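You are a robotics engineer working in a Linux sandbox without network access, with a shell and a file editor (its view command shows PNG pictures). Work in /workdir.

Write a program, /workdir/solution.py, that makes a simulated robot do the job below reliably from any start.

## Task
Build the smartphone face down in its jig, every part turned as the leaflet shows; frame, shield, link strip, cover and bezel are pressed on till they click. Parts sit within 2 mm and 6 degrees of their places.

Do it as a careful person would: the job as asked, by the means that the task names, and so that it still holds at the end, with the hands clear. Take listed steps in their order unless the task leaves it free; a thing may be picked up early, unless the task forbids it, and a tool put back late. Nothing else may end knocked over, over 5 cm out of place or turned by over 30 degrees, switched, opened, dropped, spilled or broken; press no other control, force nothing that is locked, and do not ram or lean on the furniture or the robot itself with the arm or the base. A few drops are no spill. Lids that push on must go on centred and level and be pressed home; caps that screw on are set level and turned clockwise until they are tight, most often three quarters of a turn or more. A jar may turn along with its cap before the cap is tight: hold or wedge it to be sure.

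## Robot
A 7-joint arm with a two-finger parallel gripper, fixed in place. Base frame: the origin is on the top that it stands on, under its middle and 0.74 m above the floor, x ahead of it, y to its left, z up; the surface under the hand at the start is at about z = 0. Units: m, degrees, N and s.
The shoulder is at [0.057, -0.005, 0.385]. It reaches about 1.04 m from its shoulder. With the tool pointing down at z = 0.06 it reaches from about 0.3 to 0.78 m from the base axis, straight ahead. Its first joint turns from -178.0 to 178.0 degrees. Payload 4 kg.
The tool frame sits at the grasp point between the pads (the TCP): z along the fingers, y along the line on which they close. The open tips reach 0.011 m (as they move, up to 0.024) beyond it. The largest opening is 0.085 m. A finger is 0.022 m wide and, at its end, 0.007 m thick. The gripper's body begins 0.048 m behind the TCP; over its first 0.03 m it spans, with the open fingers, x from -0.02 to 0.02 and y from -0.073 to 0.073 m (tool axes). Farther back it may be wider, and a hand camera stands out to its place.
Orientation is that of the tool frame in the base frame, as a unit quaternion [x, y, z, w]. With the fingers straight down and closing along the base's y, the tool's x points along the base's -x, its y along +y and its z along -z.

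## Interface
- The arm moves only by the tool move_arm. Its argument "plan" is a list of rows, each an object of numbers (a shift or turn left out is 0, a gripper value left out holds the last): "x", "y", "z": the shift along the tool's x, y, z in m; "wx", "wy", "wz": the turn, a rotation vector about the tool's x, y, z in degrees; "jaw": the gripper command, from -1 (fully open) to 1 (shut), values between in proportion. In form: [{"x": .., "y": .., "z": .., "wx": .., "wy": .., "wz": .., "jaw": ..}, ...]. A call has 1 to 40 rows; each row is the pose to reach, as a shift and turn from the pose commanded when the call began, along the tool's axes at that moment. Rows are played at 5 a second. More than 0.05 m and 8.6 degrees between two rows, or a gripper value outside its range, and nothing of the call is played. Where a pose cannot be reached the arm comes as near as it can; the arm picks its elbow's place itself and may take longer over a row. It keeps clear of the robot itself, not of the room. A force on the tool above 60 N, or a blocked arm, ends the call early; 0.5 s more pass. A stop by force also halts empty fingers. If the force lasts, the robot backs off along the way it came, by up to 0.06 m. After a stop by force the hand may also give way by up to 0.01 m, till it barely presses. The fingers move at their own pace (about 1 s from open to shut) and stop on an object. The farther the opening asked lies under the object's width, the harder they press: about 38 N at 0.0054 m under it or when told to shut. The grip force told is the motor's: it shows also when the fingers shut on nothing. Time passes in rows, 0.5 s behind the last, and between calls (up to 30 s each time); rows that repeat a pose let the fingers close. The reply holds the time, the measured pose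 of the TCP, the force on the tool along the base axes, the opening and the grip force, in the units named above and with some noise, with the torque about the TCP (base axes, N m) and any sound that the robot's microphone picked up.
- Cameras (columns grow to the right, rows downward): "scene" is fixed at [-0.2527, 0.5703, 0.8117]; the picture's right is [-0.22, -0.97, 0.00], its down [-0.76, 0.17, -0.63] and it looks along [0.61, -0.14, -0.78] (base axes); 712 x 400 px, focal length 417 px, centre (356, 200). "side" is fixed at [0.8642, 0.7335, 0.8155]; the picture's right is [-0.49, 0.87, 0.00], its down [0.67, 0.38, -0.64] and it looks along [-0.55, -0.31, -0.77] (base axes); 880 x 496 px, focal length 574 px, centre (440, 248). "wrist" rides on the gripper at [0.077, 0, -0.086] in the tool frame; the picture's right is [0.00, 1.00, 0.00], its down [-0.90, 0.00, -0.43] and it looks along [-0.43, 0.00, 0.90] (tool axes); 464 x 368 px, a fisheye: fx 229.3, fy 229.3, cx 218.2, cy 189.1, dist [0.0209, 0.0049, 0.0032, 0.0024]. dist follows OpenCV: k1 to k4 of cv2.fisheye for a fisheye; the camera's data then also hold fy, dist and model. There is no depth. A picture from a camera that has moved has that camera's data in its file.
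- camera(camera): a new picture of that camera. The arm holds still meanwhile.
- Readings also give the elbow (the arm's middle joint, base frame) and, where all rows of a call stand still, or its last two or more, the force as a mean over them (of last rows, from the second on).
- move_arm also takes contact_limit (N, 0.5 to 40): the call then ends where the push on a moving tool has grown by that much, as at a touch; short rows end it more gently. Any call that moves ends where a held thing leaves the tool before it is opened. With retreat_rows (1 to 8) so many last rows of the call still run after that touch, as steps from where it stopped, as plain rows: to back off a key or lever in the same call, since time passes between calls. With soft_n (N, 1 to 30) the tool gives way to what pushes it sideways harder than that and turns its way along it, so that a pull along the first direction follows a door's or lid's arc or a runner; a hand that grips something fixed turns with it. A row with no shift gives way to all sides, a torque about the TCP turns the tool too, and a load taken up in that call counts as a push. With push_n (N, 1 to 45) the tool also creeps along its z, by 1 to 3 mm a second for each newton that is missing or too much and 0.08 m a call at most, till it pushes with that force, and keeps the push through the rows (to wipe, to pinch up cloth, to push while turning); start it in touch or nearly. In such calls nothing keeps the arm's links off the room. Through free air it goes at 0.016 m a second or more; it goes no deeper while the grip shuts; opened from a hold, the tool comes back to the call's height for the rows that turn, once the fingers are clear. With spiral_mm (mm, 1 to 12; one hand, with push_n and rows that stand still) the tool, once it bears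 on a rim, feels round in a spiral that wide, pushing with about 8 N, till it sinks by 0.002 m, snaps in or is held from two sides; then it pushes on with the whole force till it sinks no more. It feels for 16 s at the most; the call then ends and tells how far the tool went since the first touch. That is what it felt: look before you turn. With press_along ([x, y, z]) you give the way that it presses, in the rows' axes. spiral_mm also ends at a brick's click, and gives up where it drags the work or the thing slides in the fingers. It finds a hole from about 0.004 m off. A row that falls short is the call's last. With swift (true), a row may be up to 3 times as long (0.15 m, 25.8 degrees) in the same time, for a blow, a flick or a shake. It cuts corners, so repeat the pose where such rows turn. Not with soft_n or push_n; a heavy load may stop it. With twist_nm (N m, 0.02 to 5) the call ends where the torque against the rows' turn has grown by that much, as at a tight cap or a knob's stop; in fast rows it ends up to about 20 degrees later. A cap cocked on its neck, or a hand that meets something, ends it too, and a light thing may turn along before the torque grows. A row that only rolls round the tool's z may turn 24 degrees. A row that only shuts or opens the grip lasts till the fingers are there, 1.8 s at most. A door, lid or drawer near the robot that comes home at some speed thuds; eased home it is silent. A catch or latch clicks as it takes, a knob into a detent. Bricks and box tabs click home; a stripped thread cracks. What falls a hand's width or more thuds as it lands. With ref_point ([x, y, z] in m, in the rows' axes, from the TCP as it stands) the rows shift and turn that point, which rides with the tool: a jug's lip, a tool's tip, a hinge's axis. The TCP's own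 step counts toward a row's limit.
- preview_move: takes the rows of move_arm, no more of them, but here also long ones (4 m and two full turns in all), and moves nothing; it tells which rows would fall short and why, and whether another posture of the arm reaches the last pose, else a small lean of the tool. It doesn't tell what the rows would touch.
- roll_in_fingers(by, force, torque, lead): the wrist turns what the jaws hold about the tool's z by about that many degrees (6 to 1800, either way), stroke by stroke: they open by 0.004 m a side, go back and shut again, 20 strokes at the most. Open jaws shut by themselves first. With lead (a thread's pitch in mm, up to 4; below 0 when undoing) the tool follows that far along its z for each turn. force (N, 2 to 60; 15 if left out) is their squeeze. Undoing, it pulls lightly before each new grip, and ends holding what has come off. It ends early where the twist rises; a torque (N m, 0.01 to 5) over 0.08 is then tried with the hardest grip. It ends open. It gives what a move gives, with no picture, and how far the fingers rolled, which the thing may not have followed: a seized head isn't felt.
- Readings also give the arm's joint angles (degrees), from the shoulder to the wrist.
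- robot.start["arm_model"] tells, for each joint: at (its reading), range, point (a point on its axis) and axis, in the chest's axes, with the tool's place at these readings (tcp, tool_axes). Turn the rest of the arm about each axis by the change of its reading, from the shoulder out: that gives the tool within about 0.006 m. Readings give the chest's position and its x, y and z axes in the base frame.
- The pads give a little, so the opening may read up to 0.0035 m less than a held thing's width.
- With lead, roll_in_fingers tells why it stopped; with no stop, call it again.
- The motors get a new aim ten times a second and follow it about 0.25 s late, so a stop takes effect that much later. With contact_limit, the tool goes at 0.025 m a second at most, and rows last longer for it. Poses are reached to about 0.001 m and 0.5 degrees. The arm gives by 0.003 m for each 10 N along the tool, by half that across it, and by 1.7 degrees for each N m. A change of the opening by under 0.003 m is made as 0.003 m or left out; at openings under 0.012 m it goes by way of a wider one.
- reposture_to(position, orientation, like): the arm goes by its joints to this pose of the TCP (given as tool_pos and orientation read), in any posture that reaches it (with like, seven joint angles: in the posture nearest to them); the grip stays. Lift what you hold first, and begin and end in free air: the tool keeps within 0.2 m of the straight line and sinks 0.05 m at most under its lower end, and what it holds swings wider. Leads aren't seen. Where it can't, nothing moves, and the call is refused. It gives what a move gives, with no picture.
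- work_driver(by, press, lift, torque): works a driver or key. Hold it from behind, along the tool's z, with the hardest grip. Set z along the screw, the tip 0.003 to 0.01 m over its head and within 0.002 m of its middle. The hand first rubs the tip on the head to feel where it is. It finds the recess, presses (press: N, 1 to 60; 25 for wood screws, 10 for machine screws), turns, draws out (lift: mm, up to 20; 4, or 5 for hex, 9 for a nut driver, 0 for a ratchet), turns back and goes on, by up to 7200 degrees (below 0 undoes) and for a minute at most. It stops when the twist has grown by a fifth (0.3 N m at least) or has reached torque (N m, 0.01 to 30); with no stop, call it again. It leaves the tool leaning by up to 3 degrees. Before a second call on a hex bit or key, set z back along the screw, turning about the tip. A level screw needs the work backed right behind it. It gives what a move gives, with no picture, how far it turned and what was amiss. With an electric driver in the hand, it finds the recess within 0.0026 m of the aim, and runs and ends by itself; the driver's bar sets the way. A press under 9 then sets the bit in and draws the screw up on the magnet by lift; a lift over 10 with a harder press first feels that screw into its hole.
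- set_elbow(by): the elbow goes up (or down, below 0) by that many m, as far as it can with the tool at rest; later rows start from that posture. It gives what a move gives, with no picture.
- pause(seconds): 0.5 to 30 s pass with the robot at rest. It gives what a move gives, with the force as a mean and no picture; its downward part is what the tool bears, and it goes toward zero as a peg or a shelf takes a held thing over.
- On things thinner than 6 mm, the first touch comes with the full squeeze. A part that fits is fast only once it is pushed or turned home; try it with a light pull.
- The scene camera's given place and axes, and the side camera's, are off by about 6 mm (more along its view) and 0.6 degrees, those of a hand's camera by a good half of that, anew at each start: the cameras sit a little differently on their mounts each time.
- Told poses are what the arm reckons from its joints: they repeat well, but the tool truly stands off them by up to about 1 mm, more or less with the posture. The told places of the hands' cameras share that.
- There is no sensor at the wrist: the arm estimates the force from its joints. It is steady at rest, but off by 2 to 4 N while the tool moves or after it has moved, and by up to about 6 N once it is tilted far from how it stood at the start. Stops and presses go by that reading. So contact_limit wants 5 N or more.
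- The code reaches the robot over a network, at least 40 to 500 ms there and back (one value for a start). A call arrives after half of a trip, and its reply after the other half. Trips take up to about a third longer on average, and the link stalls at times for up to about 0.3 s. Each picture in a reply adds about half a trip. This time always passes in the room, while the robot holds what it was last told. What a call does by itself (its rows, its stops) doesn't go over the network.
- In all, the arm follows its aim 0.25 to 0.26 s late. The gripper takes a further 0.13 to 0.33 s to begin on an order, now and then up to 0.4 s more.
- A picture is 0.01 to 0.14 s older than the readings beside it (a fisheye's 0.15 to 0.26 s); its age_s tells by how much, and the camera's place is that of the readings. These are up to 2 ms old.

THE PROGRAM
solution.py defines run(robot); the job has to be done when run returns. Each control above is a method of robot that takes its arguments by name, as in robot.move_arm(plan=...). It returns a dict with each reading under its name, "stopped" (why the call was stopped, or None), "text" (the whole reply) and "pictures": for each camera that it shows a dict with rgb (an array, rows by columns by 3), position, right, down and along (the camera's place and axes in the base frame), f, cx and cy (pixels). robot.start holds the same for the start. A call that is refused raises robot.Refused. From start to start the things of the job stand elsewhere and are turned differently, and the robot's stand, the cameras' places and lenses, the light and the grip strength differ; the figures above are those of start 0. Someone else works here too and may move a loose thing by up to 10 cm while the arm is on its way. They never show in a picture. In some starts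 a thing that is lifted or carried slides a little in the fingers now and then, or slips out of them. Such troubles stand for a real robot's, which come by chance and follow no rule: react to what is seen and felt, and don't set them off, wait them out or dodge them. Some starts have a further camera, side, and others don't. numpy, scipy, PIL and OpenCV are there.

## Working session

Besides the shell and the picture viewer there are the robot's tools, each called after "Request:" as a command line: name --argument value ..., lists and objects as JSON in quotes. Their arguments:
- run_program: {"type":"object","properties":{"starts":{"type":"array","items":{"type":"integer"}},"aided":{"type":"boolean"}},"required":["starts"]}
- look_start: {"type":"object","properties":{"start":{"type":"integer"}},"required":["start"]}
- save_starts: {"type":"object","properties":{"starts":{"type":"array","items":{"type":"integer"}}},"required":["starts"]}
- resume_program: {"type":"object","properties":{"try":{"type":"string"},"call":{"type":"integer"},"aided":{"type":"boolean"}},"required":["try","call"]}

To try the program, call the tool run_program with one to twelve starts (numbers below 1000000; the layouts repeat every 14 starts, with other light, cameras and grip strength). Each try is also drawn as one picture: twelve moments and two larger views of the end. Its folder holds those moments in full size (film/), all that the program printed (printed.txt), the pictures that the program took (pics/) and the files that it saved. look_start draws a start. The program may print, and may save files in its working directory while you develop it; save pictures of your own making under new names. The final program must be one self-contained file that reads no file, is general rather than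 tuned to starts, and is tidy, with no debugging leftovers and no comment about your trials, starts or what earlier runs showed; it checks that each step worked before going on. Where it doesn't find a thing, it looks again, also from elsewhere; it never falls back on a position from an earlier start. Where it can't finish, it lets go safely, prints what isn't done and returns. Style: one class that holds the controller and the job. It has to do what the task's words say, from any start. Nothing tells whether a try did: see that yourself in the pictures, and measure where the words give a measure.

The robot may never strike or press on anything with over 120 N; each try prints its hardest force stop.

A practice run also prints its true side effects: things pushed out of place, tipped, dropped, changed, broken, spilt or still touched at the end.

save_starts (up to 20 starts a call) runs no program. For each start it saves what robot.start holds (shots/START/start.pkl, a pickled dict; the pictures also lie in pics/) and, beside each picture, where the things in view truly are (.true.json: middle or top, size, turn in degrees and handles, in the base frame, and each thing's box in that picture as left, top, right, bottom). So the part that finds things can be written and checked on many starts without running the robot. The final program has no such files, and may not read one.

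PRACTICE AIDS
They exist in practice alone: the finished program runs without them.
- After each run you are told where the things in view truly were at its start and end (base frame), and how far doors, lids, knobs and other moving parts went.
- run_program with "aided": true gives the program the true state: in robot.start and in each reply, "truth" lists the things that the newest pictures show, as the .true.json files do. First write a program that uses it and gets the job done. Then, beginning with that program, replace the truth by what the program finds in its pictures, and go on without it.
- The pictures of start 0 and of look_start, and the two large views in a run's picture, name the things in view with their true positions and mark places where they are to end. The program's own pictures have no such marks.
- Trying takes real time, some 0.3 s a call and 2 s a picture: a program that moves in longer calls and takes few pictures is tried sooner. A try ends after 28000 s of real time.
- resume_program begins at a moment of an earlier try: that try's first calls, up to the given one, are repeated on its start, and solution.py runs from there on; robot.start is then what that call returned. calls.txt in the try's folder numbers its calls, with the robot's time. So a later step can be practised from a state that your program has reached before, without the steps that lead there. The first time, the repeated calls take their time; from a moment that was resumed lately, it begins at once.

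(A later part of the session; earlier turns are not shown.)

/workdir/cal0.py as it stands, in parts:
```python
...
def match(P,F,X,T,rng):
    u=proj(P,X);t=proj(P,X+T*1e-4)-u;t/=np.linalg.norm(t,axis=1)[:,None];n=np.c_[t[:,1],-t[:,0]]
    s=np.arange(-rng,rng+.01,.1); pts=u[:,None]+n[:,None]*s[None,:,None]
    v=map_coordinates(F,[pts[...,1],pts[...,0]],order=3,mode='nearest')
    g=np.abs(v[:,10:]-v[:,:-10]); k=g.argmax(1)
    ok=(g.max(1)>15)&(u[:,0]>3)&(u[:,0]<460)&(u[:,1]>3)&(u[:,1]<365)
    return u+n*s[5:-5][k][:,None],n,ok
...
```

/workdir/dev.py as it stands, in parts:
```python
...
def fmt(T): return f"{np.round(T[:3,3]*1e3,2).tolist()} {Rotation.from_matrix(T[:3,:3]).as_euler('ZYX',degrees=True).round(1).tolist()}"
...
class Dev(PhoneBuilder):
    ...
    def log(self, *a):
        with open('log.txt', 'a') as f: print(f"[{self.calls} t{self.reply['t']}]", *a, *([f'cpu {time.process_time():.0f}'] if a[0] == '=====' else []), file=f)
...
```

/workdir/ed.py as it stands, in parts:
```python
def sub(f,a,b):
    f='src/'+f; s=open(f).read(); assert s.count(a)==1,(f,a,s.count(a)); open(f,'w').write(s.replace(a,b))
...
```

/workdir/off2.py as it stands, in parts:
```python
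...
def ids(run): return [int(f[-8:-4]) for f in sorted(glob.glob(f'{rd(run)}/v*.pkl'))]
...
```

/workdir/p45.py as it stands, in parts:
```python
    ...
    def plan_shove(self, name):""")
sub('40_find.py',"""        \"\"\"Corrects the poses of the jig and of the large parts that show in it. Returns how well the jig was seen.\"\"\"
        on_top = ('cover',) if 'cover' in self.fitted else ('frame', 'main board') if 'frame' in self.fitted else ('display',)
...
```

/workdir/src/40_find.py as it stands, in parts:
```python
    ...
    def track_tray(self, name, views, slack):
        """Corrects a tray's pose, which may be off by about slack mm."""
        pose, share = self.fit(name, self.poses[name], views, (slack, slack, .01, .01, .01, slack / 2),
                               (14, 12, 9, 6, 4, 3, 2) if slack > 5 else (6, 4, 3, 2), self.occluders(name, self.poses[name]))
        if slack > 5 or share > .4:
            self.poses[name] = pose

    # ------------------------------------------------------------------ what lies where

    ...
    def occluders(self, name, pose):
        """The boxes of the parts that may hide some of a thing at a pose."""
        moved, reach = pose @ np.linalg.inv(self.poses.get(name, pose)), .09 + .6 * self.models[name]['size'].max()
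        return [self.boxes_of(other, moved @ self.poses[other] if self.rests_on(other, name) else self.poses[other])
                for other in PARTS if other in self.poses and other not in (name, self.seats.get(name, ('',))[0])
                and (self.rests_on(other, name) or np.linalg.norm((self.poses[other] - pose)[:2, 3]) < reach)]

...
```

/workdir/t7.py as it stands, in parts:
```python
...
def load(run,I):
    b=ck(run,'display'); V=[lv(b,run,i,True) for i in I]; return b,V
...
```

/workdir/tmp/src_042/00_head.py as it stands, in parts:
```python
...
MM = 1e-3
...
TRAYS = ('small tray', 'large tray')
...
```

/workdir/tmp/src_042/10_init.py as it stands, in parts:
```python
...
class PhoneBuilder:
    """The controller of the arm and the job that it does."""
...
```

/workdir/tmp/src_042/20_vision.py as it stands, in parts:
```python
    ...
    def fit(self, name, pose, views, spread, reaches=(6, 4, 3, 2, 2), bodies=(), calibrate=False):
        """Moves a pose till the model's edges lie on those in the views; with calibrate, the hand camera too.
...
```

```bash
cd /workdir && cat src/60_job.py src/90_run.py
```

```text
    # ------------------------------------------------------------------ carrying parts

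    def last_look(self, name, views):
        """The pose of the part under the hand. It must be where the earlier views showed it, as far as it is in sight."""
        noted, view = self.poses[name], self.picture()
        bodies = self.occluders(name, noted)
        edges = self.apply(noted, self.models[name]['points'])
        if self.hidden(edges, self.eye_of(view)[:3, 3], bodies + [view['hand']], 2 * MM).mean() > .8:
            return noted
        pose, share = self.fit(name, noted, [view], (4, 4, .02, .05, .05, 4), (6, 4, 3, 2, 2), bodies)
        self.log('last look', fmt(np.linalg.inv(noted) @ pose), share)
        faded = self.colour_score(name, noted, [view], bodies) < .3 * self.colour_score(name, noted, views, bodies)
        if faded or share < .3 or np.linalg.norm((pose - noted)[:3, 3]) > 3 * MM:
            raise Trouble(f'the {name} is no longer where it was')
        self.place(name, pose)
        return pose

    def take(self, name, plan, views):
        """Grips a part as planned and lifts it."""
        self.log('PLAN', name, fmt(self.poses[name]), 'hold', fmt(plan['hold'] @ FACE_DOWN), *(f'{k} {plan[k]:.4f}' for k in ('cost', 'width', 'bite')))
        width = plan['width']
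        self.open_to(width + PLAY)
        self.travel(self.poses[name] @ plan['hold'])
        pose = self.last_look(name, views)
        tool = self.shifted(pose @ plan['hold'], (0, 0, -np.clip(2.4 * MM - 2 * plan['bite'], 0, 1.2 * MM)))
        self.glide(self.shifted(tool, .008 * pose[:3, 2]), step=.012)
        self.glide(tool, step=2 * MM, rest=3, contact_limit=7)
        if not self.reply['stopped']:
            self.settle(tool, .5 * MM, 1)
        self.log('at grip', fmt(np.linalg.inv(tool) @ self.tool))
        self.open_to(width - SQUEEZE)
        if self.reply['gripper_force'] < 5:
            self.open_to(width + RELEASE)
            self.open_to(width - SQUEEZE - MM)
        self.log('closed', fmt(np.linalg.inv(tool) @ self.tool), self.width, self.reply['gripper_force'], self.force)
        if abs(self.width - width) > 2 * MM or self.reply['gripper_force'] < 2.5:
            self.open_to(width + PLAY)
            raise Trouble(f'the fingers missed the {name}')
        self.held, self.held_width = name, self.width
        self.grip = self.squared(np.linalg.inv(self.tool) @ pose)
        self.glide(self.shifted(self.aim, (0, 0, .008)), step=.003)
        self.rise()

    def squared(self, grip):
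        """A part's pose in the hand once the pads have centred it and laid its sides flat against them."""
        middle = self.pose((0, 0, self.models[self.held]['shape'][0, 5] / 2))
        grip = grip @ middle
        axis = grip[:3, np.argmax(abs(grip[1, :2]))]
        grip[:3, :3] = self.pose(turn=np.cross(axis * np.sign(axis[1]), (0, 1, 0)))[:3, :3] @ grip[:3, :3]
        grip[1, 3] = 0
        return grip @ np.linalg.inv(middle)

    def track_held(self, view):
        """Corrects the held part's pose in the hand from a picture, also after it has slid or swung in the fingers."""
        name = self.held
        crosswise = abs(self.grip[1, 0]) > .7
        spread = (.4, 3, .3, 3, .5, 1) if crosswise else (3, .4, .3, .5, 3, 1)
        tip = self.pose((0, 0, self.tip_reach(self.width)))
        fits = []
        for swing, slide in itertools.product((0, -10, 10), (0, -4, 4)):
            start = self.tool @ tip @ self.pose((slide * MM, 0, 0), (0, swing * DEG, 0)) @ np.linalg.inv(tip) @ self.grip
            riders = [self.boxes_of(other, start @ np.linalg.inv(self.poses[name]) @ self.poses[other])
                      for other in self.fitted if self.rests_on(other, name)]
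            pose, share = self.fit(name, start, [view], spread, (5, 4, 3, 2, 2), riders)
            fits.append((share / (1.3 if swing or slide else 1), pose))
            if fits[0][0] > .5:
                break
        share, pose = max(fits, key=lambda entry: entry[0])
        self.log('   grip', fmt(np.linalg.inv(self.poses[name]) @ pose), round(share, 2), len(fits))
        if share > .2:
            self.grip = np.linalg.inv(self.tool) @ pose
            self.place(name, pose)

    def rub(self, centre, radius):
        """Moves the tool once round a small level circle and back to its centre."""
        angles = np.linspace(0, 2.25 * np.pi, 10)
        self.follow([self.shifted(centre, (radius * np.cos(angle), radius * np.sin(angle), 0)) for angle in angles] + [centre] * 2)

    def set_in(self, name):
        """Carries the held part to its seat, lines it up by sight, lowers it and lets go."""
        rim = -self.headroom(self.underside(name, self.seat_of(name), 2 * MM), name).min()
        self.travel(self.seat_of(name) @ np.linalg.inv(self.grip))
        for height in (rim + .003, rim + .0015):
            view = self.picture()
            self.track_held(view)
            if self.track_phone([view]) < .3:
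                self.find_phone()
                self.travel(self.seat_of(name) @ np.linalg.inv(self.grip))
                self.track_phone([self.picture()])
            tool = self.seat_of(name) @ np.linalg.inv(self.grip)
            drop = max(0, -self.headroom(self.apply(tool, self.finger_points(self.width, RELEASE, half=.0105)), name).min())
            if drop > 5 * MM:
                raise Trouble(f'the {name} has shifted in the fingers')
            self.glide(self.shifted(tool, (0, 0, max(height, drop + MM))), step=.008, rest=2)
        floor = max(drop, HOVER if name in CLICKING else 0)
        self.log('above', 'rim', round(rim / MM, 1), 'drop', round(drop / MM, 1), fmt(np.linalg.inv(self.seat_of(name)) @ self.poses[name]))
        self.settle(self.shifted(tool, (0, 0, max(rim, floor) + .6 * MM)), .3 * MM, 4)
        for radius in (1.1 * MM, 1.8 * MM, 2.5 * MM, None):
            self.glide(self.shifted(self.aim, (0, 0, tool[2, 3] + floor - .8 * MM - self.aim[2, 3])), step=.7 * MM, rest=3, contact_limit=6)
            self.log('down', fmt(np.linalg.inv(self.seat_of(name)) @ self.poses[name]), self.force)
            if radius is None or rim < floor + .8 * MM or self.tool[2, 3] < tool[2, 3] + floor + min(1.3 * MM, (rim - floor) / 2):
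                break
            self.rub(self.shifted(tool, (0, 0, self.tool[2, 3] - 1.2 * MM - tool[2, 3])), radius)
            self.glide(self.shifted(self.tool, (0, 0, -.5 * MM)))
        self.release()
        self.place(name, self.seat_of(name))

    def release(self):
        self.held = None
        self.open_to(self.held_width + RELEASE)
        self.glide(self.shifted(self.aim, (0, 0, .008)), step=.003)
        self.rise()

    def set_down(self, spot=None):
        """Puts the held part down gently, on a spot or else right where it is."""
        name = self.held
        if spot is not None:
            self.travel(spot @ np.linalg.inv(self.grip))
            if self.upright(name) and spot[2, 2] > .9:
                self.track_held(self.picture())
            self.glide(self.lifted(spot @ np.linalg.inv(self.grip)))
        points = np.r_[self.underside(name, self.poses[name]), self.apply(self.poses[name], self.corners_of(name)),
                       self.apply(self.tool, self.finger_points(self.width, RELEASE))]
        fall = self.headroom(points, name).min()
        self.glide(self.shifted(self.aim, (0, 0, min(0, .005 - fall))), step=.008)
        self.glide(self.shifted(self.aim, (0, 0, -.001 - min(fall, .005))), step=MM, rest=2, contact_limit=6)
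        self.log('set down', name, fmt(self.poses[name]), round(fall / MM, 1))
        self.release()
        self.let_lie(name)

    def let_go(self):
        """Leaves the hand empty and raised."""
        if self.held:
            name = self.held
            spots = (spot for spot in self.free_spots(name) if self.held and self.reaches(spot @ np.linalg.inv(self.grip)))
            for spot in itertools.islice(spots, 4):
                with contextlib.suppress(Trouble):
                    self.set_down(spot)
        with contextlib.suppress(Trouble):
            if self.held:
                self.set_down()
        with contextlib.suppress(Trouble):
            self.rise()

    # ------------------------------------------------------------------ pushing parts

    def touch_pose(self, name, opening, move):
        """A pose of the tool with its tips on the middle of a part's top, from which it can make a move."""
        pose, model = self.poses[name], self.models[name]
        height = model['shape'][self.top_plate(model, np.zeros((1, 2)))[0], 5] if name == 'cover' else model['size'][2]
        top = self.pose(self.apply(pose, np.array([0, 0, height])), (0, 0, self.yaw_of(pose)))
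        turns = np.arange(0, 360, 15 if opening else 90) * DEG
        options = []
        for turn, pitch in itertools.product(turns, np.array([0, -10, 10, -20, 20, -30, 30, -40, 40, -50, 50]) * DEG):
            tool = top @ self.hold_pose(opening, turn, 0, pitch)
            crowding = max(0, MM - self.headroom(self.apply(tool, self.finger_points(opening, 0)), name).min())
            stretch = max(np.linalg.norm(self.wrist_of(end)) for end in (tool, move @ tool))
            options.append((3 * abs(pitch) + 500 * crowding + 60 * max(0, stretch - .7) + .1 * abs(self.spin_of(tool) - self.joints[6]), tool))
        for _, tool in sorted(options, key=lambda option: option[0]):
            if all(self.reaches(end) for end in (tool, self.lifted(tool), move @ tool)):
                return tool
        raise OutOfReach(f'the {name} is out of reach')

    def slide(self, name, goal, beyond=0.0, wiggle=0.0):
        """Slides a part toward a pose with the finger tips resting on its top. They go some way beyond, as they slip."""
        pose = self.poses[name]
        self.shoved.append((name, goal))
        shift = (goal - pose)[:3, 3] * (1, 1, 0)
        shift *= 1.2 + beyond / max(np.linalg.norm(shift), .5 * MM)
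        turn = 1.2 * self.yaw_of(goal @ np.linalg.inv(pose))
        count = 4 + int(max(np.linalg.norm(shift) / (2.5 * MM), abs(turn) / (2.5 * DEG)))
        moves = [self.pose(pose[:3, 3] + share * shift, (0, 0, share * turn)) @ self.pose(-pose[:3, 3])
                 for share in np.linspace(0, 1, min(count, 40))]
        opening = max(0, min(.04, self.models[name]['size'][:2].min() - .026))
        self.open_to(opening)
        tool = self.touch_pose(name, opening, moves[-1])
        self.log('SLIDE', name, np.round(shift / MM, 1), round(turn / DEG), fmt(tool @ FACE_DOWN))
        self.travel(tool)
        self.glide(self.shifted(tool, (0, 0, .005)), step=.008)
        self.glide(self.shifted(tool, (0, 0, -.005)), step=.5 * MM, contact_limit=5)
        tool = self.shifted(tool, (0, 0, self.tool[2, 3] - 1.5 * MM - tool[2, 3]))
        self.follow([move @ tool for move in moves])
        self.log('slid', fmt(np.linalg.inv(self.aim) @ self.tool), self.force)
        if wiggle:
            self.rub(self.aim, wiggle)
        self.glide(self.shifted(self.aim, (0, 0, .008)), step=.003)
        self.rise()
        self.place(name, goal)

    def push(self, name, goal, start, finish):
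        """Pushes one end of a long part sideways, so that it turns toward a pose."""
        self.log('PUSH', name, fmt(self.poses[name]), '->', fmt(goal), fmt(start @ FACE_DOWN))
        self.shoved.append((name, goal))
        self.open_to(PUSH_OPENING)
        self.travel(start)
        self.glide(self.shifted(start, (0, 0, .012)), step=.008)
        self.glide(start, step=1.5 * MM, rest=2, contact_limit=7)
        if not self.reply['stopped']:
            self.glide(finish, step=2 * MM, rest=2, contact_limit=12)
            self.place(name, goal)
            self.glide(self.shifted(self.aim, .15 * (start - finish)[:3, 3]))
        self.glide(self.shifted(self.aim, -.012 * start[:3, 2]), step=.004)
        self.rise()

    def press(self, name, force):
        """Presses on the middle of a part with the shut fingers."""
        self.open_to(0)
        tool = self.touch_pose(name, 0, np.eye(4))
        self.travel(tool)
        self.glide(self.shifted(tool, (0, 0, .004)), step=.008)
        self.glide(self.shifted(tool, (0, 0, -.004 - force / 2000)), step=.6 * MM, contact_limit=force)
        self.log('pressed', name, fmt(np.linalg.inv(tool) @ self.tool), self.force)
        self.glide(self.shifted(self.aim, (0, 0, .008)), step=.002)
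        self.rise()

    def press_strip(self, force):
        """Presses on the link strip with one finger while the other, on the shield, keeps the main board from tipping."""
        ends = self.apply(self.poses['main board'], np.array([(-10, 6, 7.5), (-3, -41, 7.5)]) * MM)
        way = ends[1] - ends[0]
        opening = np.linalg.norm(way) - .007
        self.open_to(opening)
        tools = [self.pose(ends.mean(0), (0, 0, np.arctan2(way[1], way[0]))) @ self.hold_pose(opening, turn) for turn in (-np.pi / 2, np.pi / 2)]
        tool = min(tools, key=lambda tool: abs(self.spin_of(tool)) + 10 * (not self.reaches(tool)))
        self.travel(tool)
        self.glide(self.shifted(tool, (0, 0, .003)), step=.008, rest=2)
        snaps, drift = self.snaps, np.zeros(3)
        for depth in np.arange(0, 40, 2) * MM:
            self.glide(self.shifted(tool, drift - (0, 0, depth)), step=1.5 * MM, rest=3)
            error = (tool - self.tool)[:3, 3]
            drift += np.clip(.5 * error * (1, 1, 0), -MM, MM)
            if self.snaps > snaps or self.force[2] > force or error[2] > .009 or self.reply['stopped']:
                break
        self.log('pressed strip', round(depth / MM), np.round(error / MM, 1), self.force, self.snaps - snaps)
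        self.glide(self.shifted(tool, (0, 0, .004)), step=3 * MM)
        self.rise()

    # ------------------------------------------------------------------ the job

    def carry(self, name, plan, views):
        """Carries a part to its seat or to the spot that the plan names. The hold counts as failed till that is done."""
        self.failed_holds[name].append(plan['hold'])
        self.take(name, plan, views)
        if 'spot' in plan:
            self.set_down(plan['spot'])
        else:
            self.set_in(name)
        self.failed_holds[name].clear()

    def move(self, name, plan, views):
        """Carries a part as planned; or slides or pushes it, where it is hard to take."""
        pose, shove = self.poses[name], None
        hardness = self.awkwardness(name, pose) if not plan or plan['cost'] > AWKWARD else 0
        if not plan or hardness > AWKWARD and sum(other == name for other, _ in self.shoved) < 6:
            shove = self.plan_shove(name)
        self.log('carry', name, plan and round(plan['cost'], 1), 'hardness', round(hardness, 1), 'shove', shove and round(shove[0], 1))
        if shove and (not plan or shove[0] < hardness - 1.5):
            shove[1]()
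        elif plan:
            self.carry(name, plan, views)
        else:
            raise Trouble(f'the fingers find no room at the {name}')

    def in_the_way(self, name):
        """The loose parts that lie on a part or on the phone."""
        return [other for other in self.lying_on(name) + self.lying_on('jig') if other != name]

    def bring(self, name, views):
        """Sets a part on its seat, or else does one thing that makes way for that."""
        for other in self.in_the_way(name)[:1]:
            views = self.locate(other)
            if other in self.in_the_way(name):
                self.move(other, self.plan_detour(other), views)
            return
        if self.upright(name):
            plan = self.plan_grip(name, self.poses[name], self.seat_of(name))
            if not plan or plan['cost'] > AWKWARD:
                plan = min(filter(None, (plan, self.plan_detour(name))), key=lambda option: option['cost'], default=None)
        else:
            near_phone = (abs(self.gap(self.poses['jig'], self.poses[name])[0]) < (.07, .1, 1)).all()
            cramped = near_phone != (len(self.failed_holds[name]) % 4 > 1)
            plan = cramped and self.plan_detour(name) or self.plan_righting(name) or self.plan_detour(name)
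        self.move(name, plan, views)

    def sits_well(self, name, views, hovering, slack):
        """Whether a part lies on its seat, or just over it before it clicks, and not on a wall beside it.
        A small part may hide the wall of its pocket from the side, so it is also seen from straight above.
        """
        base = self.seats[name][0]
        pocketed = base == 'frame' and self.models[name]['size'].max() < SMALL
        if pocketed:
            views = views + [self.look_at(self.top_of(name, self.poses[name]), .135, slant=0)]
        aside, turned, lowest, highest = self.misfit(name, views)
        if pocketed and aside + (highest - lowest) / 2 > 1.9 * MM * slack or base == 'main board' and lowest < -3 * MM:
            return False
        return (aside < (1.2 if hovering else 1.5) * MM * slack and turned < (3 if hovering else 4) * DEG * slack
                and aside + highest < 3.3 * MM * slack + HOVER * hovering)

    def mend(self, name, views, attempt):
        """Sets a part in anew, or nudges it toward its seat, more firmly with each attempt."""
        turned = abs(self.yaw_of(np.linalg.inv(self.seat_of(name)) @ self.poses[name]))
        if turned > 15 * DEG or attempt % 3 == 2 or self.seats[name][0] in ('main board', 'battery'):
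            plan = self.plan_grip(name, self.poses[name], self.seat_of(name))
            if plan:
                return self.carry(name, plan, views)
        walled = self.seats[name][0] not in ('main board', 'battery')
        self.slide(name, self.seat_of(name), min(1 + 2 * attempt, 6) * MM * walled, 1.2 * MM * walled)

    def check_board(self):
        """Finds the main board anew, as nothing holds it on the battery, and lays it back there if it has slid far."""
        views = self.locate('main board')
        self.place('main board', self.level(self.poses['main board']))
        self.track_phone(views)
        shift, turn = self.gap(self.seat_of('main board'), self.poses['main board'])
        self.log('BOARD', np.round(shift / MM, 1), np.round(turn / DEG, 1))
        if np.linalg.norm(shift) > 5 * MM or np.linalg.norm(turn) > 8 * DEG:
            self.install('main board')

    def install(self, name):
        """Works on a part till it is on its seat and, if it is one that clicks, has been heard to."""
        self.fitted.discard(name)
        base, snaps, presses, mends = self.seats[name][0], self.snaps, 0, 0
        for _ in range(26):
            try:
                self.open_to(.085)
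                for other in sorted(self.astray - {name}):
                    self.locate(other)
                waiting = name in CLICKING and self.snaps == snaps
                if base == 'main board':
                    if not waiting:
                        self.place(name, self.seat_of(name))
                        break
                    self.check_board()
                views = self.locate(name)
                slack = 1.7 if self.snaps > snaps or base == 'battery' else 1 + max(0, mends - 3) / 5
                if not self.upright(name) or self.distance_to_seat(name, self.poses[name]) > .006:
                    self.bring(name, views)
                elif not self.sits_well(name, views, waiting, slack):
                    self.log('MEND', name, mends)
                    mends += 1
                    self.mend(name, views, mends - 1)
                elif waiting:
                    presses += 1
                    if presses % 4 == 0:
                        self.mend(name, views, 2)
                    elif name == 'link strip':
                        self.press_strip(min(52, 43 + 3 * presses))
                    else:
                        self.press(name, min(40, 25 + 5 * presses))
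                else:
                    break
            except Trouble as trouble:
                print(f'{trouble}; trying again')
                self.let_go()
        else:
            raise Stuck(f'the {name} could not be put in its place')
        self.fitted.add(name)

    def check_inside(self):
        """Looks over the parts in the frame before they are covered, and sees to any that has come off its seat."""
        doubtful = []
        with contextlib.suppress(Trouble):
            views = [self.look_at(self.poses['frame'][:3, 3], .15, side) for side in (-17, 17)]
            self.track_phone(views)
            for name in [name for name in PARTS if self.seats[name][0] == 'frame' and name in self.fitted]:
                rating, pose = self.rate(name, self.poses[name], views, (2, 2, 1, 3, 3, 5), (4, 3, 2, 2))
                self.log('CHECK', name, round(rating, 2), fmt(np.linalg.inv(self.seat_of(name)) @ pose))
                if rating < .36 or self.distance_to_seat(name, pose) > 1.7 * MM:
                    doubtful.append(name)
        for name in doubtful:
            self.install(name)

    def prepare(self):
        """Gets to know the bench."""
        for attempt in range(3):
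            try:
                self.calibrate(self.find_jig())
                break
            except Trouble:
                if attempt == 2:
                    raise
        self.survey()
        self.find_leaflet()
        self.find_trays()
        self.take_stock()

    def build(self):
        """Does the whole job, and leaves the hand empty and clear of it."""
        try:
            self.prepare()
            for name, base, place in STEPS:
                self.log('=====', name)
                if name == 'cover':
                    self.check_inside()
                self.seats[name] = base, place
                self.install(name)
            print('the phone is built')
        except (Trouble, Stuck) as trouble:
            print(f'{trouble}; not done: {", ".join(name for name in PARTS if name not in self.fitted)}')
        self.let_go()
        with contextlib.suppress(Trouble):
            self.open_to(.085)
            self.climb(.12)


def run(robot):
    PhoneBuilder(robot).build()
```

```bash
cd /workdir && cat > p46.py <<'EOF'
from ed import *
sub('40_find.py',"""        if slack > 5 or share > .4:
            self.poses[name] = pose
""","""        if slack > 5 or share > .4:
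            self.poses[name] = pose
        return share
""")
EOF
cat bench.py; cat t8.py; cat dev.py; cat e_job.py; ls; ls tries 2>/dev/null | tail -3
```

```text
"""bench.py RUNS names-regex : recognise again; writes tmp/bench.pkl"""
import os; os.environ['OMP_NUM_THREADS']=os.environ['OPENBLAS_NUM_THREADS']='1'
from t7 import *
import multiprocessing as mp, warnings
warnings.simplefilter('ignore'); cv2.setNumThreads(1)
PhoneBuilder.log=lambda *a:None
SIGHT=np.array([-np.sin(17*DEG),0,np.cos(17*DEG)])
def job(a):
    run,name,I,r,T,att=a
    b,V=load(run,I); guess=b.poses[name]
    rays=[(b.apply(v['tool'],CAMERA), v['tool'][:3,:3]@b.pose(turn=(s*DEG,0,0))[:3,:3]@SIGHT) for v,s in zip(V,(-17,17))]
    A=sum(np.eye(3)-np.outer(d,d) for _,d in rays); pt=np.linalg.solve(A,sum((np.eye(3)-np.outer(d,d))@o for o,d in rays))
    if np.linalg.norm((pt-b.top_of(name,guess))[:2])>.008: guess=b.shifted(b.level(guess),(pt-b.top_of(name,b.level(guess)))*(1,1,0)); guess=b.rested(name,guess)
    for v in V: v['middle']=b.top_of(name,guess)
    r2,T2,m=b.recognise(name,guess,V)
    return run,name,I,r,T,att,r2,T2,m['frame'],b.seat_of(name)
if __name__=='__main__':
    jobs=[]
    for d in sorted(sum((glob.glob(f'runs/{int(r):03d}_*') for r in sys.argv[1].split(',')),[])):
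        run=(int(d[5:8]),int(d.split('start')[1])); al=ids(run); cnt={}
        for l in open(d+'/log.txt'):
            m=re.match(r'\[(\d+) t[\d.]+\] RATING ([a-z ]+) ([\d.]+) (\[.*?\]) (\[.*?\])(.*)',l)
            if m and re.search(sys.argv[2],m[2]):
                cnt[m[2]]=cnt.get(m[2],0)+1
                if cnt[m[2]]>12: continue
                T=np.eye(4); T[:3,3]=np.array(eval(m[4]))*MM; T[:3,:3]=Rotation.from_euler('ZYX',eval(m[5]),degrees=True).as_matrix()
                jobs.append((run,m[2],[k for k in al if k<=int(m[1])][-2:],float(m[3]),T,bool(m[6].strip())))
    with mp.Pool(os.cpu_count()) as p: R=p.map(job,jobs,2)
    for name in sorted({r[1] for r in R}):
        Q=[r for r in R if r[1]==name]; good=[r for r in Q if r[3]>.3]
        print(f'{name:15s} n={len(Q)} old {np.mean([r[3] for r in good]):.2f} new {np.mean([r[6] for r in good]):.2f}')
        for run,_,I,r,T,att,r2,T2,F,seat in Q:
            moved=np.linalg.norm((T-T2)[:3,3])>.002 or att!=(F[2,2]<1)
            if max(r,r2)>.2 and (moved or r2<.36<r or r<.2<r2-.1) or att and r>.25:
                near=np.linalg.norm((T2-seat)[:2,3])<.006
                print('   ',run,I,'old',r,'T'*att,fmt(np.linalg.inv(seat)@T if near else T),'new %.2f'%r2,('F' if F[2,2]<-.5 else 'E' if F[2,2]<.5 else ''),fmt(np.linalg.inv(seat)@T2 if near else T2))
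"""greedy planning from true poses"""
from off2 import *
def scene(s):
    b=new(s); T=truth(s)
    def P(t,z=None,h=0): return b.pose((t['centre'][0],t['centre'][1],t['foot_top_z'][0] if z is None else z),(0,0,t['yaw']*DEG))
    b.poses['cover']=P(T['cover'],.004); b.poses['large tray']=b.poses['cover']@b.pose((.092,0,-.004))
    mb=P(T['main board'],.011); b.poses['small tray']=mb@b.pose((.005,-.062,-.011))
    b.poses['jig']=P(T['jig'],0) if 'jig' in T else {0:b.pose((.34,.355,0),(0,0,np.pi)),8:b.pose((.491,.011,0),(0,0,135*DEG))}[s]
    b.leaflet=b.poses['jig']@b.pose((0,.17,0))@b.pose(turn=(62*DEG,0,0))@b.pose((0,LEAFLET[1],0))
    for n in PARTS:
        if n in T and n!='cover':
            b.poses[n]=P(T[n]); 
            if n in('display','frame'): b.poses[n][2,3]=max(b.poses[n][2,3],T[n]['centre'][2]-.0025)
    for n in PARTS: b.poses.setdefault(n,b.stand_of(n) if n in STANDS else None)
    return b
def show(p): return p and f"hold {fmt(p['hold']@FACE_DOWN)} "+' '.join(f'{k} {p[k]:.4f}' for k in ('cost','width','bite'))
if __name__=='__main__':
  for s in map(int,sys.argv[1:]):
    b=scene(s); print('=== layout',s)
    class Done(Exception): pass
    b.log=lambda *a: print('     ',*a)
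    def slide(name,goal,*a): print('   slide',fmt(np.linalg.inv(b.poses[name])@goal)); b.shoved.append((name,goal)); b.place(name,goal)
    def push(name,goal,start,finish): print('   push',fmt(np.linalg.inv(b.poses[name])@goal),fmt(np.linalg.inv(b.poses[name])@start@FACE_DOWN)); b.shoved.append((name,goal)); b.place(name,goal)
    b.slide,b.push=slide,push
    def take(name,plan,views): print('   take',name,show(plan)); b.held=name
    def set_down(spot): print('   down',fmt(spot)); b.place(b.held,spot); b.held=None
    def set_in(name): b.held=None; raise Done
    b.take,b.set_down,b.set_in,b.locate=take,set_down,set_in,lambda n:[]
    for name,base,place in STEPS:
        b.seats[name]=base,place; b.fitted.discard(name)
        if name in ('display','frame','cover'):
            t=time.time(); print(' ',name)
            try:
                for k in range(10): b.bring(name,[])
            except Done: pass
            except Trouble as e: print('   ',e)
            print('    time',round(time.time()-t,1))
        b.place(name,b.seat_of(name)); b.fitted.add(name)

import pickle, time, base64, zlib, traceback
def fmt(T): return f"{np.round(T[:3,3]*1e3,2).tolist()} {Rotation.from_matrix(T[:3,:3]).as_euler('ZYX',degrees=True).round(1).tolist()}"
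BUDGET = 1900
class Dev(PhoneBuilder):
    calls = 0
    npic = 0
    def log(self, *a):
        with open('log.txt', 'a') as f: print(f"[{self.calls} t{self.reply['t']}]", *a, *([f'cpu {time.process_time():.0f}'] if a[0] == '=====' else []), file=f)
    def command(self, control, **k):
        if self.calls > BUDGET: raise SystemError('budget')
        try: super().command(control, **k)
        except Trouble as e:
            if not isinstance(e, OutOfReach): self.calls += 1; self.log('  SLIP', control, self.reply['stopped'], fmt(self.tool @ FACE_DOWN), self.width, self.reply['gripper_force']); raise
            self.log('  refused', e, k.get('position'), np.round(k.get('like', 0))); raise
        self.calls += 1
        r = self.reply
        extra = [l for l in r['text'].split('\n') if l.split(':')[0] not in KNOWN]
        with open('trace.txt', 'a') as f:
            print(self.calls, r['t'], control, len(k.get('plan', ())), {a: b for a, b in k.items() if a not in ('plan', 'position', 'orientation', 'like')}, fmt(self.tool @ FACE_DOWN), 'w', r['width'], r['gripper_force'], 'F', self.force.tolist(), 'q', r['joint angles'], r['stopped'], extra, file=f)
        if r['stopped'] or extra: self.log('  !', control, r['stopped'], extra)
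    def view_of(self, picture, hand=None):
        v = super().view_of(picture, hand); self.calls += 1; self.npic += 1
        v['id'] = self.calls
        pickle.dump(dict(picture=picture, tool=self.tool, width=self.width, hand=hand is not None, mount=self.mount, poses=dict(self.poses), held=self.held, grip=self.grip, fitted=set(self.fitted), att=self.att(), seats=dict(self.seats)), open(f'v{self.calls:04d}.pkl', 'wb'))
        return v
    def fit(self, name, pose, views, spread, *a, **k):
        T, s = super().fit(name, pose, views, spread, *a, **k)
        if 0: self.log('  fit', name, [v['id'] for v in views], spread, fmt(T), round(s, 2), ('mount ' + fmt(self.mount)) if k.get('calibrate') else '')
        return T, s
    def reaches(self, tool):
        r = super().reaches(tool)
        if next(self.postures(tool), None) is not None and np.linalg.norm(tool[:2, 3]) <= .42: self.calls += 1
        return r
    def install(self, name):
        self.command('pause', seconds=.5); self.checkpoint(name)
        return super().install(name)
    def prepare(self):
        self.quiet = 1; super().prepare(); self.quiet = 0
    def let_go(self):
        import sys
        self.log('TROUBLE', sys.exc_info()[1]); super().let_go()
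    def att(self): return {n: k for n in self.models for k, a in enumerate(self.attitudes[n]) if a is self.models[n] and k}
    def checkpoint(self, tag):
        st = {k: v for k, v in self.__dict__.items() if k not in ('robot', 'models', 'reply', 'attitudes') and not callable(v)}
        st['atts'] = self.att()
        pickle.dump(st, open(f'ck_{self.calls:04d}_{tag}.pkl'.replace(' ', '_'), 'wb'))
    @classmethod
    def make(cls, robot, state):
        if state is None: return cls(robot)
        self = cls.__new__(cls); self.robot = robot
        self.attitudes = {name: self.build_attitudes(name) for name in MODELS}; self.models = {name: a[0] for name, a in self.attitudes.items()}; self.astray = set(); self.shoved = []
        self.__dict__.update(pickle.loads(zlib.decompress(base64.b64decode(state))))
        for n, k in getattr(self, 'atts', {}).items(): self.models[n] = self.attitudes[n][k]
        if 'tool_pos' in robot.start: self.note(robot.start)
        if not hasattr(self, 'aim'): self.aim = self.tool
        return self
KNOWN = {'stops so far','t','tool_pos','orientation','force','mean force','moment','width','gripper_force','joint angles','elbow',"joints allow a turn about the tool's z of",'chest position','chest axes'}
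def tr(b,*keys):
    r=b.robot.camera(camera='wrist'); b.calls+=1
    T=r.get('truth') or []
    if isinstance(T,dict): T=T.get('things',T)
    for t in T:
        if any(k in t['name'] for k in keys): b.log('   TRUE',{k:v for k,v in t.items() if k not in('box','size')})
def run(robot):
    b=Dev.make(robot,STATE)
    try:
        if STATE is not None:
            global STEPS
            i=next(i for i,s in enumerate(STEPS) if s[0] not in b.fitted and b.seats[s[0]]==s[1:]); STEPS=STEPS[i:]; b.prepare=lambda:None
        b.build()
    except Exception: print(traceback.format_exc()[-700:])
ba.py
bench.py
body.py
cal0.npy
cal0.py
cal1.npy
cal1.py
crop.py
dev.py
e_g.py
e_g1.py
e_g2.py
e_g3.py
e_gold.py
e_id.py
e_job.py
e_r.py
e_survey.py
e_true.py
e_x1.py
e_x2.py
e_x3.py
e_x4.py
e_x5.py
ed.py
gs.py
lg.sh
lib0.py
lib1.py
ls.sh
lt.sh
meas.py
mk.py
mkck.py
mkvar.py
ms.py
off.py
off2.py
p1.py
p35.py
p36.py
p37.py
p38.py
p39.py
p40.py
p41.py
p42.py
p43.py
p44.py
p45.py
p46.py
pics
runs
sh.py
shots
solution.py
src
start0
t1.py
t10.py
t11.py
t12.py
t13.py
t14.py
t15.py
t16.py
t17.py
t18.py
t19.py
t2.py
t20.py
t21.py
t22.py
t23.py
t24.py
t25.py
t3.py
t4.py
t5.py
t6.py
t7.py
t8.py
t9.py
tmp
truth.py
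viz.py
```

```bash
cd /workdir && cat t7.py | head -40; cat > t26.py <<'EOF'
"""tray fits, small and wide, on the logged locate views"""
import os; os.environ['OMP_NUM_THREADS']=os.environ['OPENBLAS_NUM_THREADS']='1'
from t7 import *
import multiprocessing as mp, warnings
warnings.simplefilter('ignore'); cv2.setNumThreads(1)
PhoneBuilder.log=lambda *a:None
def job(a):
    run,name,I,T=a
    b,V=load(run,I); b.poses[name]=T; out=[]
    for tray in TRAYS:
        if np.linalg.norm((b.poses[tray]-T)[:2,3])<.17:
            P=b.poses[tray]; occ=b.occluders(tray,P)
            p1,s1=b.fit(tray,P,V,(3,3,.01,.01,.01,1.5),(6,4,3,2),occ)
            p2,s2=b.fit(tray,P,V,(15,15,.01,.01,.01,7),(14,12,9,6,4,3,2),occ)
            out.append((run,name,I,tray,s1,fmt(np.linalg.inv(P)@p1),s2,fmt(np.linalg.inv(P)@p2)))
    return out
if __name__=='__main__':
    jobs=[]
    for d in sorted(sum((glob.glob(f'runs/{int(r):03d}_*') for r in sys.argv[1].split(',')),[])):
        run=(int(d[5:8]),int(d.split('start')[1])); al=ids(run)
        for l in open(d+'/log.txt'):
            m=re.match(r'\[(\d+) t[\d.]+\] RATING ([a-z ]+) ([\d.]+) (\[.*?\]) (\[.*?\])(.*)',l)
            if m and float(m[3])>.3 and not m[6].strip():
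                T=np.eye(4); T[:3,3]=np.array(eval(m[4]))*MM; T[:3,:3]=Rotation.from_euler('ZYX',eval(m[5]),degrees=True).as_matrix()
                jobs.append((run,m[2],[k for k in al if k<=int(m[1])][-2:],T))
    with mp.Pool(2) as p: R=sum(p.map(job,jobs,4),[])
    print(len(R),'share quantiles',np.quantile([r[4] for r in R],[.02,.1,.25,.5,.75]).round(2))
    for r in R:
        if r[4]<.4 or r[6]>r[4]+.08: print(r[0],r[1],r[2],r[3],'%.2f'%r[4],r[5],'| %.2f'%r[6],r[7])
EOF
time python3 t26.py 42 | cut -c1-170 | head -70
```

```text
from off2 import *
import re
def cases(run,name):
    out=[]
    for l in open(rd(run)+'/log.txt'):
        m=re.match(r'\[(\d+) t[\d.]+\] RATING '+name+r' ([\d.]+) (\[.*?\]) (\[.*?\])',l)
        if m:
            i=int(m[1]); I=[k for k in ids(run) if k<=i][-2:]
            T=np.eye(4); T[:3,3]=np.array(eval(m[3]))*MM; T[:3,:3]=Rotation.from_euler('ZYX',eval(m[4]),degrees=True).as_matrix()
            out.append((I,float(m[2]),T))
    return out
def load(run,I):
    b=ck(run,'display'); V=[lv(b,run,i,True) for i in I]; return b,V
def breakdown(b,name,pose,views,bodies):
    model=b.models[name]
    grid = np.stack(np.meshgrid(*[np.linspace(-.46, .46, 31) * side for side in model['size'][:2]]), -1).reshape(-1, 2)
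    plates = b.top_plate(model, grid)
    points = b.apply(pose, np.c_[grid, model['shape'][plates, 5] + .1 * MM])[plates >= 0]
    colours = np.array(model['colours'])[plates[plates >= 0]]
    s=''
    for c in sorted(set(colours)):
        R=[]
        for v in views:
            px,seen=b.project(v,points); seen&=~b.hidden(points,b.eye_of(v)[:3,3],list(bodies)+[v['hand']]); R.append(b.sample(v,px[None])[0][seen&(colours==c)])
        R=np.vstack(R)
        if len(R): s+=f' {c}:{b.likeness(R,c).mean():.2f}{np.median(R,0).astype(int).tolist()}'
    return s
if __name__=='__main__':
  ims=[]
  for name,runs in (('bezel',[(33,9),(33,6),(33,8)]),('gold camera',[(33,5),(33,9)]),('charging board',[(33,5),(33,9)]),('main board',[(33,8)])):
    for run in runs:
        C=cases(run,name)
        for I,r,T in ([c for c in C if c[1]>.2][:1]+[c for c in C if c[1]>.2][-1:] if name!='main board' else [c for c in C if c[1]>.2][-5::2]):
            b,V=load(run,I); b.place(name,T); bod=b.occluders(name,T)
            _,sh=b.fit(name,T,V,(2,2,2,3,3,3),(2,2),bod)
            print(name,run,I,r,'share %.2f'%sh,breakdown(b,name,T,V,bod))
            ims.append(draw(b,name,T,V[0],300,8,bod))
  save('tmp/a.png',grid(ims,6))
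240 share quantiles [0.19 0.32 0.43 0.52 0.61]
(42, 114) frame [158, 161] large tray 0.45 [3.55, 1.87, -0.0] [-0.8, -0.0, 0.0] | 0.53 [3.53, 4.52, -0.0] [-0.8, -0.0, 0.0]
(42, 114) frame [193, 196] large tray 0.33 [-0.39, 0.61, -0.0] [-0.2, -0.0, 0.0] | 0.34 [-0.4, 0.75, -0.0] [-0.3, -0.0, 0.0]
(42, 114) frame [208, 211] large tray 0.36 [-2.73, 1.31, -0.0] [-0.1, 0.0, 0.0] | 0.35 [-2.79, 1.88, -0.0] [-0.4, -0.0, 0.0]
(42, 114) frame [222, 225] large tray 0.32 [-1.9, 1.37, -0.0] [-0.3, -0.0, -0.0] | 0.53 [-3.52, 2.87, -0.0] [-1.1, 0.0, 0.0]
(42, 114) cover [855, 858] large tray 0.51 [-0.69, 0.87, -0.0] [-0.9, -0.0, -0.0] | 0.64 [-0.62, 3.13, -0.0] [-1.2, -0.0, 0.0]
(42, 114) cover [951, 954] large tray 0.43 [0.51, 2.16, -0.0] [0.6, -0.0, -0.0] | 0.53 [0.7, 3.18, -0.0] [0.1, -0.0, 0.0]
(42, 118) frame [98, 101] large tray 0.32 [-2.4, -1.12, -0.0] [0.3, 0.0, -0.0] | 0.32 [-2.42, -1.12, -0.0] [0.3, -0.0, -0.0]
(42, 118) charging board [208, 212] small tray 0.37 [-1.58, 0.2, -0.0] [-1.0, 0.0, 0.0] | 0.37 [-1.63, 0.26, -0.0] [-1.0, 0.0, 0.0]
(42, 118) silver camera [318, 322] small tray 0.30 [-0.0, -0.42, -0.0] [0.3, 0.0, -0.0] | 0.31 [-0.0, -0.44, -0.0] [0.3, 0.0, -0.0]
(42, 118) gold camera [367, 371] small tray 0.36 [1.12, 1.97, 0.0] [0.2, 0.0, -0.0] | 0.36 [1.12, 2.03, 0.0] [0.2, 0.0, -0.0]
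(42, 118) cover [771, 774] large tray 0.29 [1.46, 0.36, -0.0] [0.5, 0.0, -0.0] | 0.29 [1.49, 0.17, -0.0] [0.4, 0.0, -0.0]
(42, 126) frame [121, 124] large tray 0.39 [-0.0, -0.73, -0.0] [-0.5, -0.0, -0.0] | 0.39 [-0.0, -0.73, -0.0] [-0.5, -0.0, -0.0]
(42, 126) main board [561, 577] small tray 0.38 [0.39, 0.21, -0.0] [0.5, 0.0, 0.0] | 0.38 [0.41, 0.21, -0.0] [0.5, 0.0, 0.0]
(42, 128) frame [147, 150] large tray 0.34 [-0.14, 0.75, -0.0] [-0.1, -0.0, -0.0] | 0.55 [-1.85, 2.09, -0.0] [-0.9, 0.0, 0.0]
(42, 128) frame [173, 176] large tray 0.39 [-0.96, -0.64, -0.0] [0.1, 0.0, -0.0] | 0.54 [-2.41, -0.27, -0.0] [-1.1, 0.0, -0.0]
(42, 129) motor [163, 166] small tray 0.30 [-0.0, -0.8, -0.0] [0.8, 0.0, 0.0] | 0.47 [0.0, -1.84, 0.0] [0.2, -0.0, -0.0]
(42, 130) motor [151, 154] small tray 0.63 [-0.6, 1.49, -0.0] [-0.9, -0.0, 0.0] | 0.75 [-2.92, 1.52, -0.0] [-0.9, 0.0, -0.0]
(42, 131) charging board [229, 232] small tray 0.35 [-0.0, 0.83, -0.0] [-0.7, 0.0, 0.0] | 0.33 [0.0, 0.9, -0.0] [-0.7, 0.0, 0.0]
(42, 131) cover [936, 939] large tray 0.26 [0.11, 1.29, -0.0] [1.4, -0.0, -0.0] | 0.67 [13.87, 2.49, -0.0] [0.5, 0.0, 0.0]
(42, 131) cover [957, 960] large tray 0.20 [0.27, -0.03, -0.0] [-0.6, -0.0, 0.0] | 0.36 [-6.36, 2.29, -0.0] [0.7, -0.0, 0.0]
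(42, 131) cover [978, 981] large tray 0.26 [-0.73, -0.08, -0.0] [0.7, -0.0, -0.0] | 0.27 [-4.32, -0.11, -0.0] [0.7, -0.0, -0.0]
(42, 131) cover [999, 1002] large tray 0.37 [0.87, -0.34, -0.0] [0.4, -0.0, 0.0] | 0.55 [17.55, -0.07, -0.0] [0.6, -0.0, 0.0]
(42, 131) cover [1020, 1023] large tray 0.38 [0.0, -0.36, 0.0] [0.6, -0.0, 0.0] | 0.52 [17.65, -0.06, 0.0] [0.7, -0.0, 0.0]
(42, 131) cover [1041, 1044] large tray 0.32 [-0.65, -0.11, -0.0] [0.7, -0.0, -0.0] | 0.28 [-5.73, 0.01, -0.0] [0.9, -0.0, -0.0]
(42, 131) cover [1063, 1066] large tray 0.31 [-0.19, 0.01, -0.0] [-1.6, -0.0, 0.0] | 0.55 [20.49, -0.59, -0.0] [-1.4, 0.0, 0.0]
(42, 131) cover [1084, 1087] large tray 0.37 [0.41, 0.01, -0.0] [-1.1, -0.0, 0.0] | 0.37 [3.6, -0.13, -0.0] [-1.2, -0.0, 0.0]
(42, 131) cover [1105, 1108] large tray 0.38 [-0.16, -0.31, 0.0] [-1.1, -0.0, 0.0] | 0.38 [-1.0, -0.35, -0.0] [-1.1, -0.0, 0.0]
(42, 131) cover [1126, 1129] large tray 0.33 [-1.44, -0.03, -0.0] [-1.0, -0.0, -0.0] | 0.36 [-9.5, 0.09, -0.0] [-1.0, -0.0, -0.0]
(42, 131) cover [1148, 1151] large tray 0.32 [0.23, 2.51, -0.0] [-2.6, -0.0, 0.0] | 0.52 [22.3, 1.58, -0.0] [-2.5, -0.0, 0.0]
(42, 131) cover [1169, 1172] large tray 0.24 [-0.0, 2.65, -0.0] [-0.5, -0.0, 0.0] | 0.52 [21.89, 1.63, -0.0] [-2.0, -0.0, 0.0]
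(42, 131) cover [1190, 1193] large tray 0.24 [0.35, 2.74, -0.0] [-0.8, -0.0, 0.0] | 0.51 [21.91, 1.69, 0.0] [-1.9, -0.0, 0.0]
(42, 131) cover [1211, 1214] large tray 0.25 [0.15, 3.87, -0.0] [-1.1, -0.0, -0.0] | 0.43 [22.97, 3.51, -0.0] [-1.2, -0.0, -0.0]
(42, 131) cover [1232, 1235] large tray 0.24 [0.41, 4.03, -0.0] [-1.2, -0.0, -0.0] | 0.48 [23.1, 3.6, -0.0] [-1.3, -0.0, -0.0]
(42, 131) cover [1253, 1256] large tray 0.26 [0.28, 3.88, -0.0] [-1.2, -0.0, 0.0] | 0.46 [22.98, 3.49, -0.0] [-1.4, -0.0, -0.0]
(42, 131) cover [1274, 1277] large tray 0.23 [-0.05, 3.89, -0.0] [-1.2, -0.0, -0.0] | 0.48 [23.18, 3.48, -0.0] [-1.2, -0.0, -0.0]
(42, 131) cover [1296, 1299] large tray 0.23 [-0.16, 2.73, -0.0] [-2.3, 0.0, -0.0] | 0.55 [23.99, 3.74, -0.0] [-3.5, 0.0, 0.0]
(42, 131) cover [1317, 1320] large tray 0.19 [-0.53, 4.79, -0.0] [-1.4, 0.0, -0.0] | 0.48 [25.02, 5.49, -0.0] [-2.4, -0.0, -0.0]
(42, 131) cover [1338, 1341] large tray 0.16 [-0.53, 4.49, -0.0] [-1.6, 0.0, -0.0] | 0.42 [25.02, 5.32, -0.0] [-2.5, -0.0, -0.0]
(42, 131) cover [1359, 1362] large tray 0.15 [-0.22, 4.66, -0.0] [-1.5, 0.0, -0.0] | 0.46 [25.02, 5.69, -0.0] [-2.5, -0.0, -0.0]
(42, 131) cover [1380, 1383] large tray 0.18 [-0.48, 4.72, -0.0] [-1.6, 0.0, -0.0] | 0.43 [25.17, 5.41, -0.0] [-2.5, -0.0, -0.0]
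(42, 131) cover [1401, 1404] large tray 0.16 [-0.52, 4.97, -0.0] [-1.6, 0.0, -0.0] | 0.44 [25.18, 5.71, -0.0] [-2.5, -0.0, -0.0]
(42, 131) cover [1422, 1425] large tray 0.19 [-0.52, 5.14, -0.0] [-1.7, 0.0, -0.0] | 0.43 [25.25, 5.76, -0.0] [-2.5, -0.0, -0.0]
(42, 131) cover [1443, 1446] large tray 0.16 [-0.66, 5.02, -0.0] [-1.6, 0.0, -0.0] | 0.44 [25.18, 5.92, -0.0] [-2.6, -0.0, -0.0]
(42, 133) frame [192, 195] large tray 0.39 [-0.04, 1.14, -0.0] [0.7, 0.0, -0.0] | 0.33 [-0.24, 3.04, -0.0] [1.7, -0.0, -0.0]
(42, 133) gold camera [478, 482] small tray 0.32 [0.03, -0.19, -0.0] [-0.2, -0.0, -0.0] | 0.35 [0.05, -0.01, -0.0] [-0.3, -0.0, 0.0]
(42, 133) earpiece [525, 529] small tray 0.39 [0.62, -0.45, -0.0] [0.3, -0.0, -0.0] | 0.40 [0.62, -0.42, -0.0] [0.3, -0.0, -0.0]
(42, 133) link strip [832, 836] small tray 0.44 [1.89, -0.48, -0.0] [-0.1, -0.0, -0.0] | 0.53 [1.91, -3.15, -0.0] [-0.1, -0.0, -0.0]
(42, 133) cover [954, 957] large tray 0.33 [3.98, 3.03, -0.0] [1.5, 0.0, 0.0] | 0.29 [3.98, 4.6, -0.0] [0.9, 0.0, -0.0]
(42, 135) frame [320, 323] large tray 0.38 [-2.31, -1.34, -0.0] [1.4, 0.0, 0.0] | 0.33 [-2.27, -1.97, -0.0] [1.6, 0.0, 0.0]
(42, 135) motor [378, 382] small tray 0.38 [-6.12, 0.03, -0.0] [-0.2, 0.0, -0.0] | 0.38 [-6.3, -0.01, -0.0] [-0.2, 0.0, -0.0]
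(42, 135) loudspeaker [488, 492] small tray 0.31 [-0.85, 2.03, -0.0] [0.4, -0.0, -0.0] | 0.31 [-1.14, 2.41, -0.0] [0.2, -0.0, -0.0]
(42, 135) silver camera [545, 549] small tray 0.30 [0.0, 1.53, -0.0] [-0.6, -0.0, -0.0] | 0.30 [0.0, 1.57, -0.0] [-0.5, -0.0, -0.0]
(42, 135) cover [1520, 1523] large tray 0.26 [2.3, 0.72, -0.0] [1.1, 0.0, -0.0] | 0.25 [2.34, 0.8, -0.0] [1.1, 0.0, -0.0]
(42, 136) earpiece [385, 389] small tray 0.43 [0.63, -0.23, -0.0] [-0.1, -0.0, 0.0] | 0.58 [4.48, -0.15, -0.0] [0.0, -0.0, 0.0]
(42, 136) link strip [622, 626] small tray 0.51 [-0.18, 0.29, -0.0] [-0.2, -0.0, -0.0] | 0.64 [-2.66, 2.79, -0.0] [-0.1, 0.0, 0.0]
(42, 137) display [119, 122] large tray 0.33 [-1.62, -1.93, -0.0] [-1.8, -0.0, 0.0] | 0.54 [-2.98, -4.26, 0.0] [0.1, -0.0, -0.0]
(42, 137) motor [214, 218] small tray 0.47 [-2.94, -0.59, -0.0] [-0.0, 0.0, -0.0] | 0.57 [-2.23, -1.3, -0.0] [-1.2, 0.0, -0.0]
real	0m32.889s
user	1m0.341s
sys	0m2.586s
```

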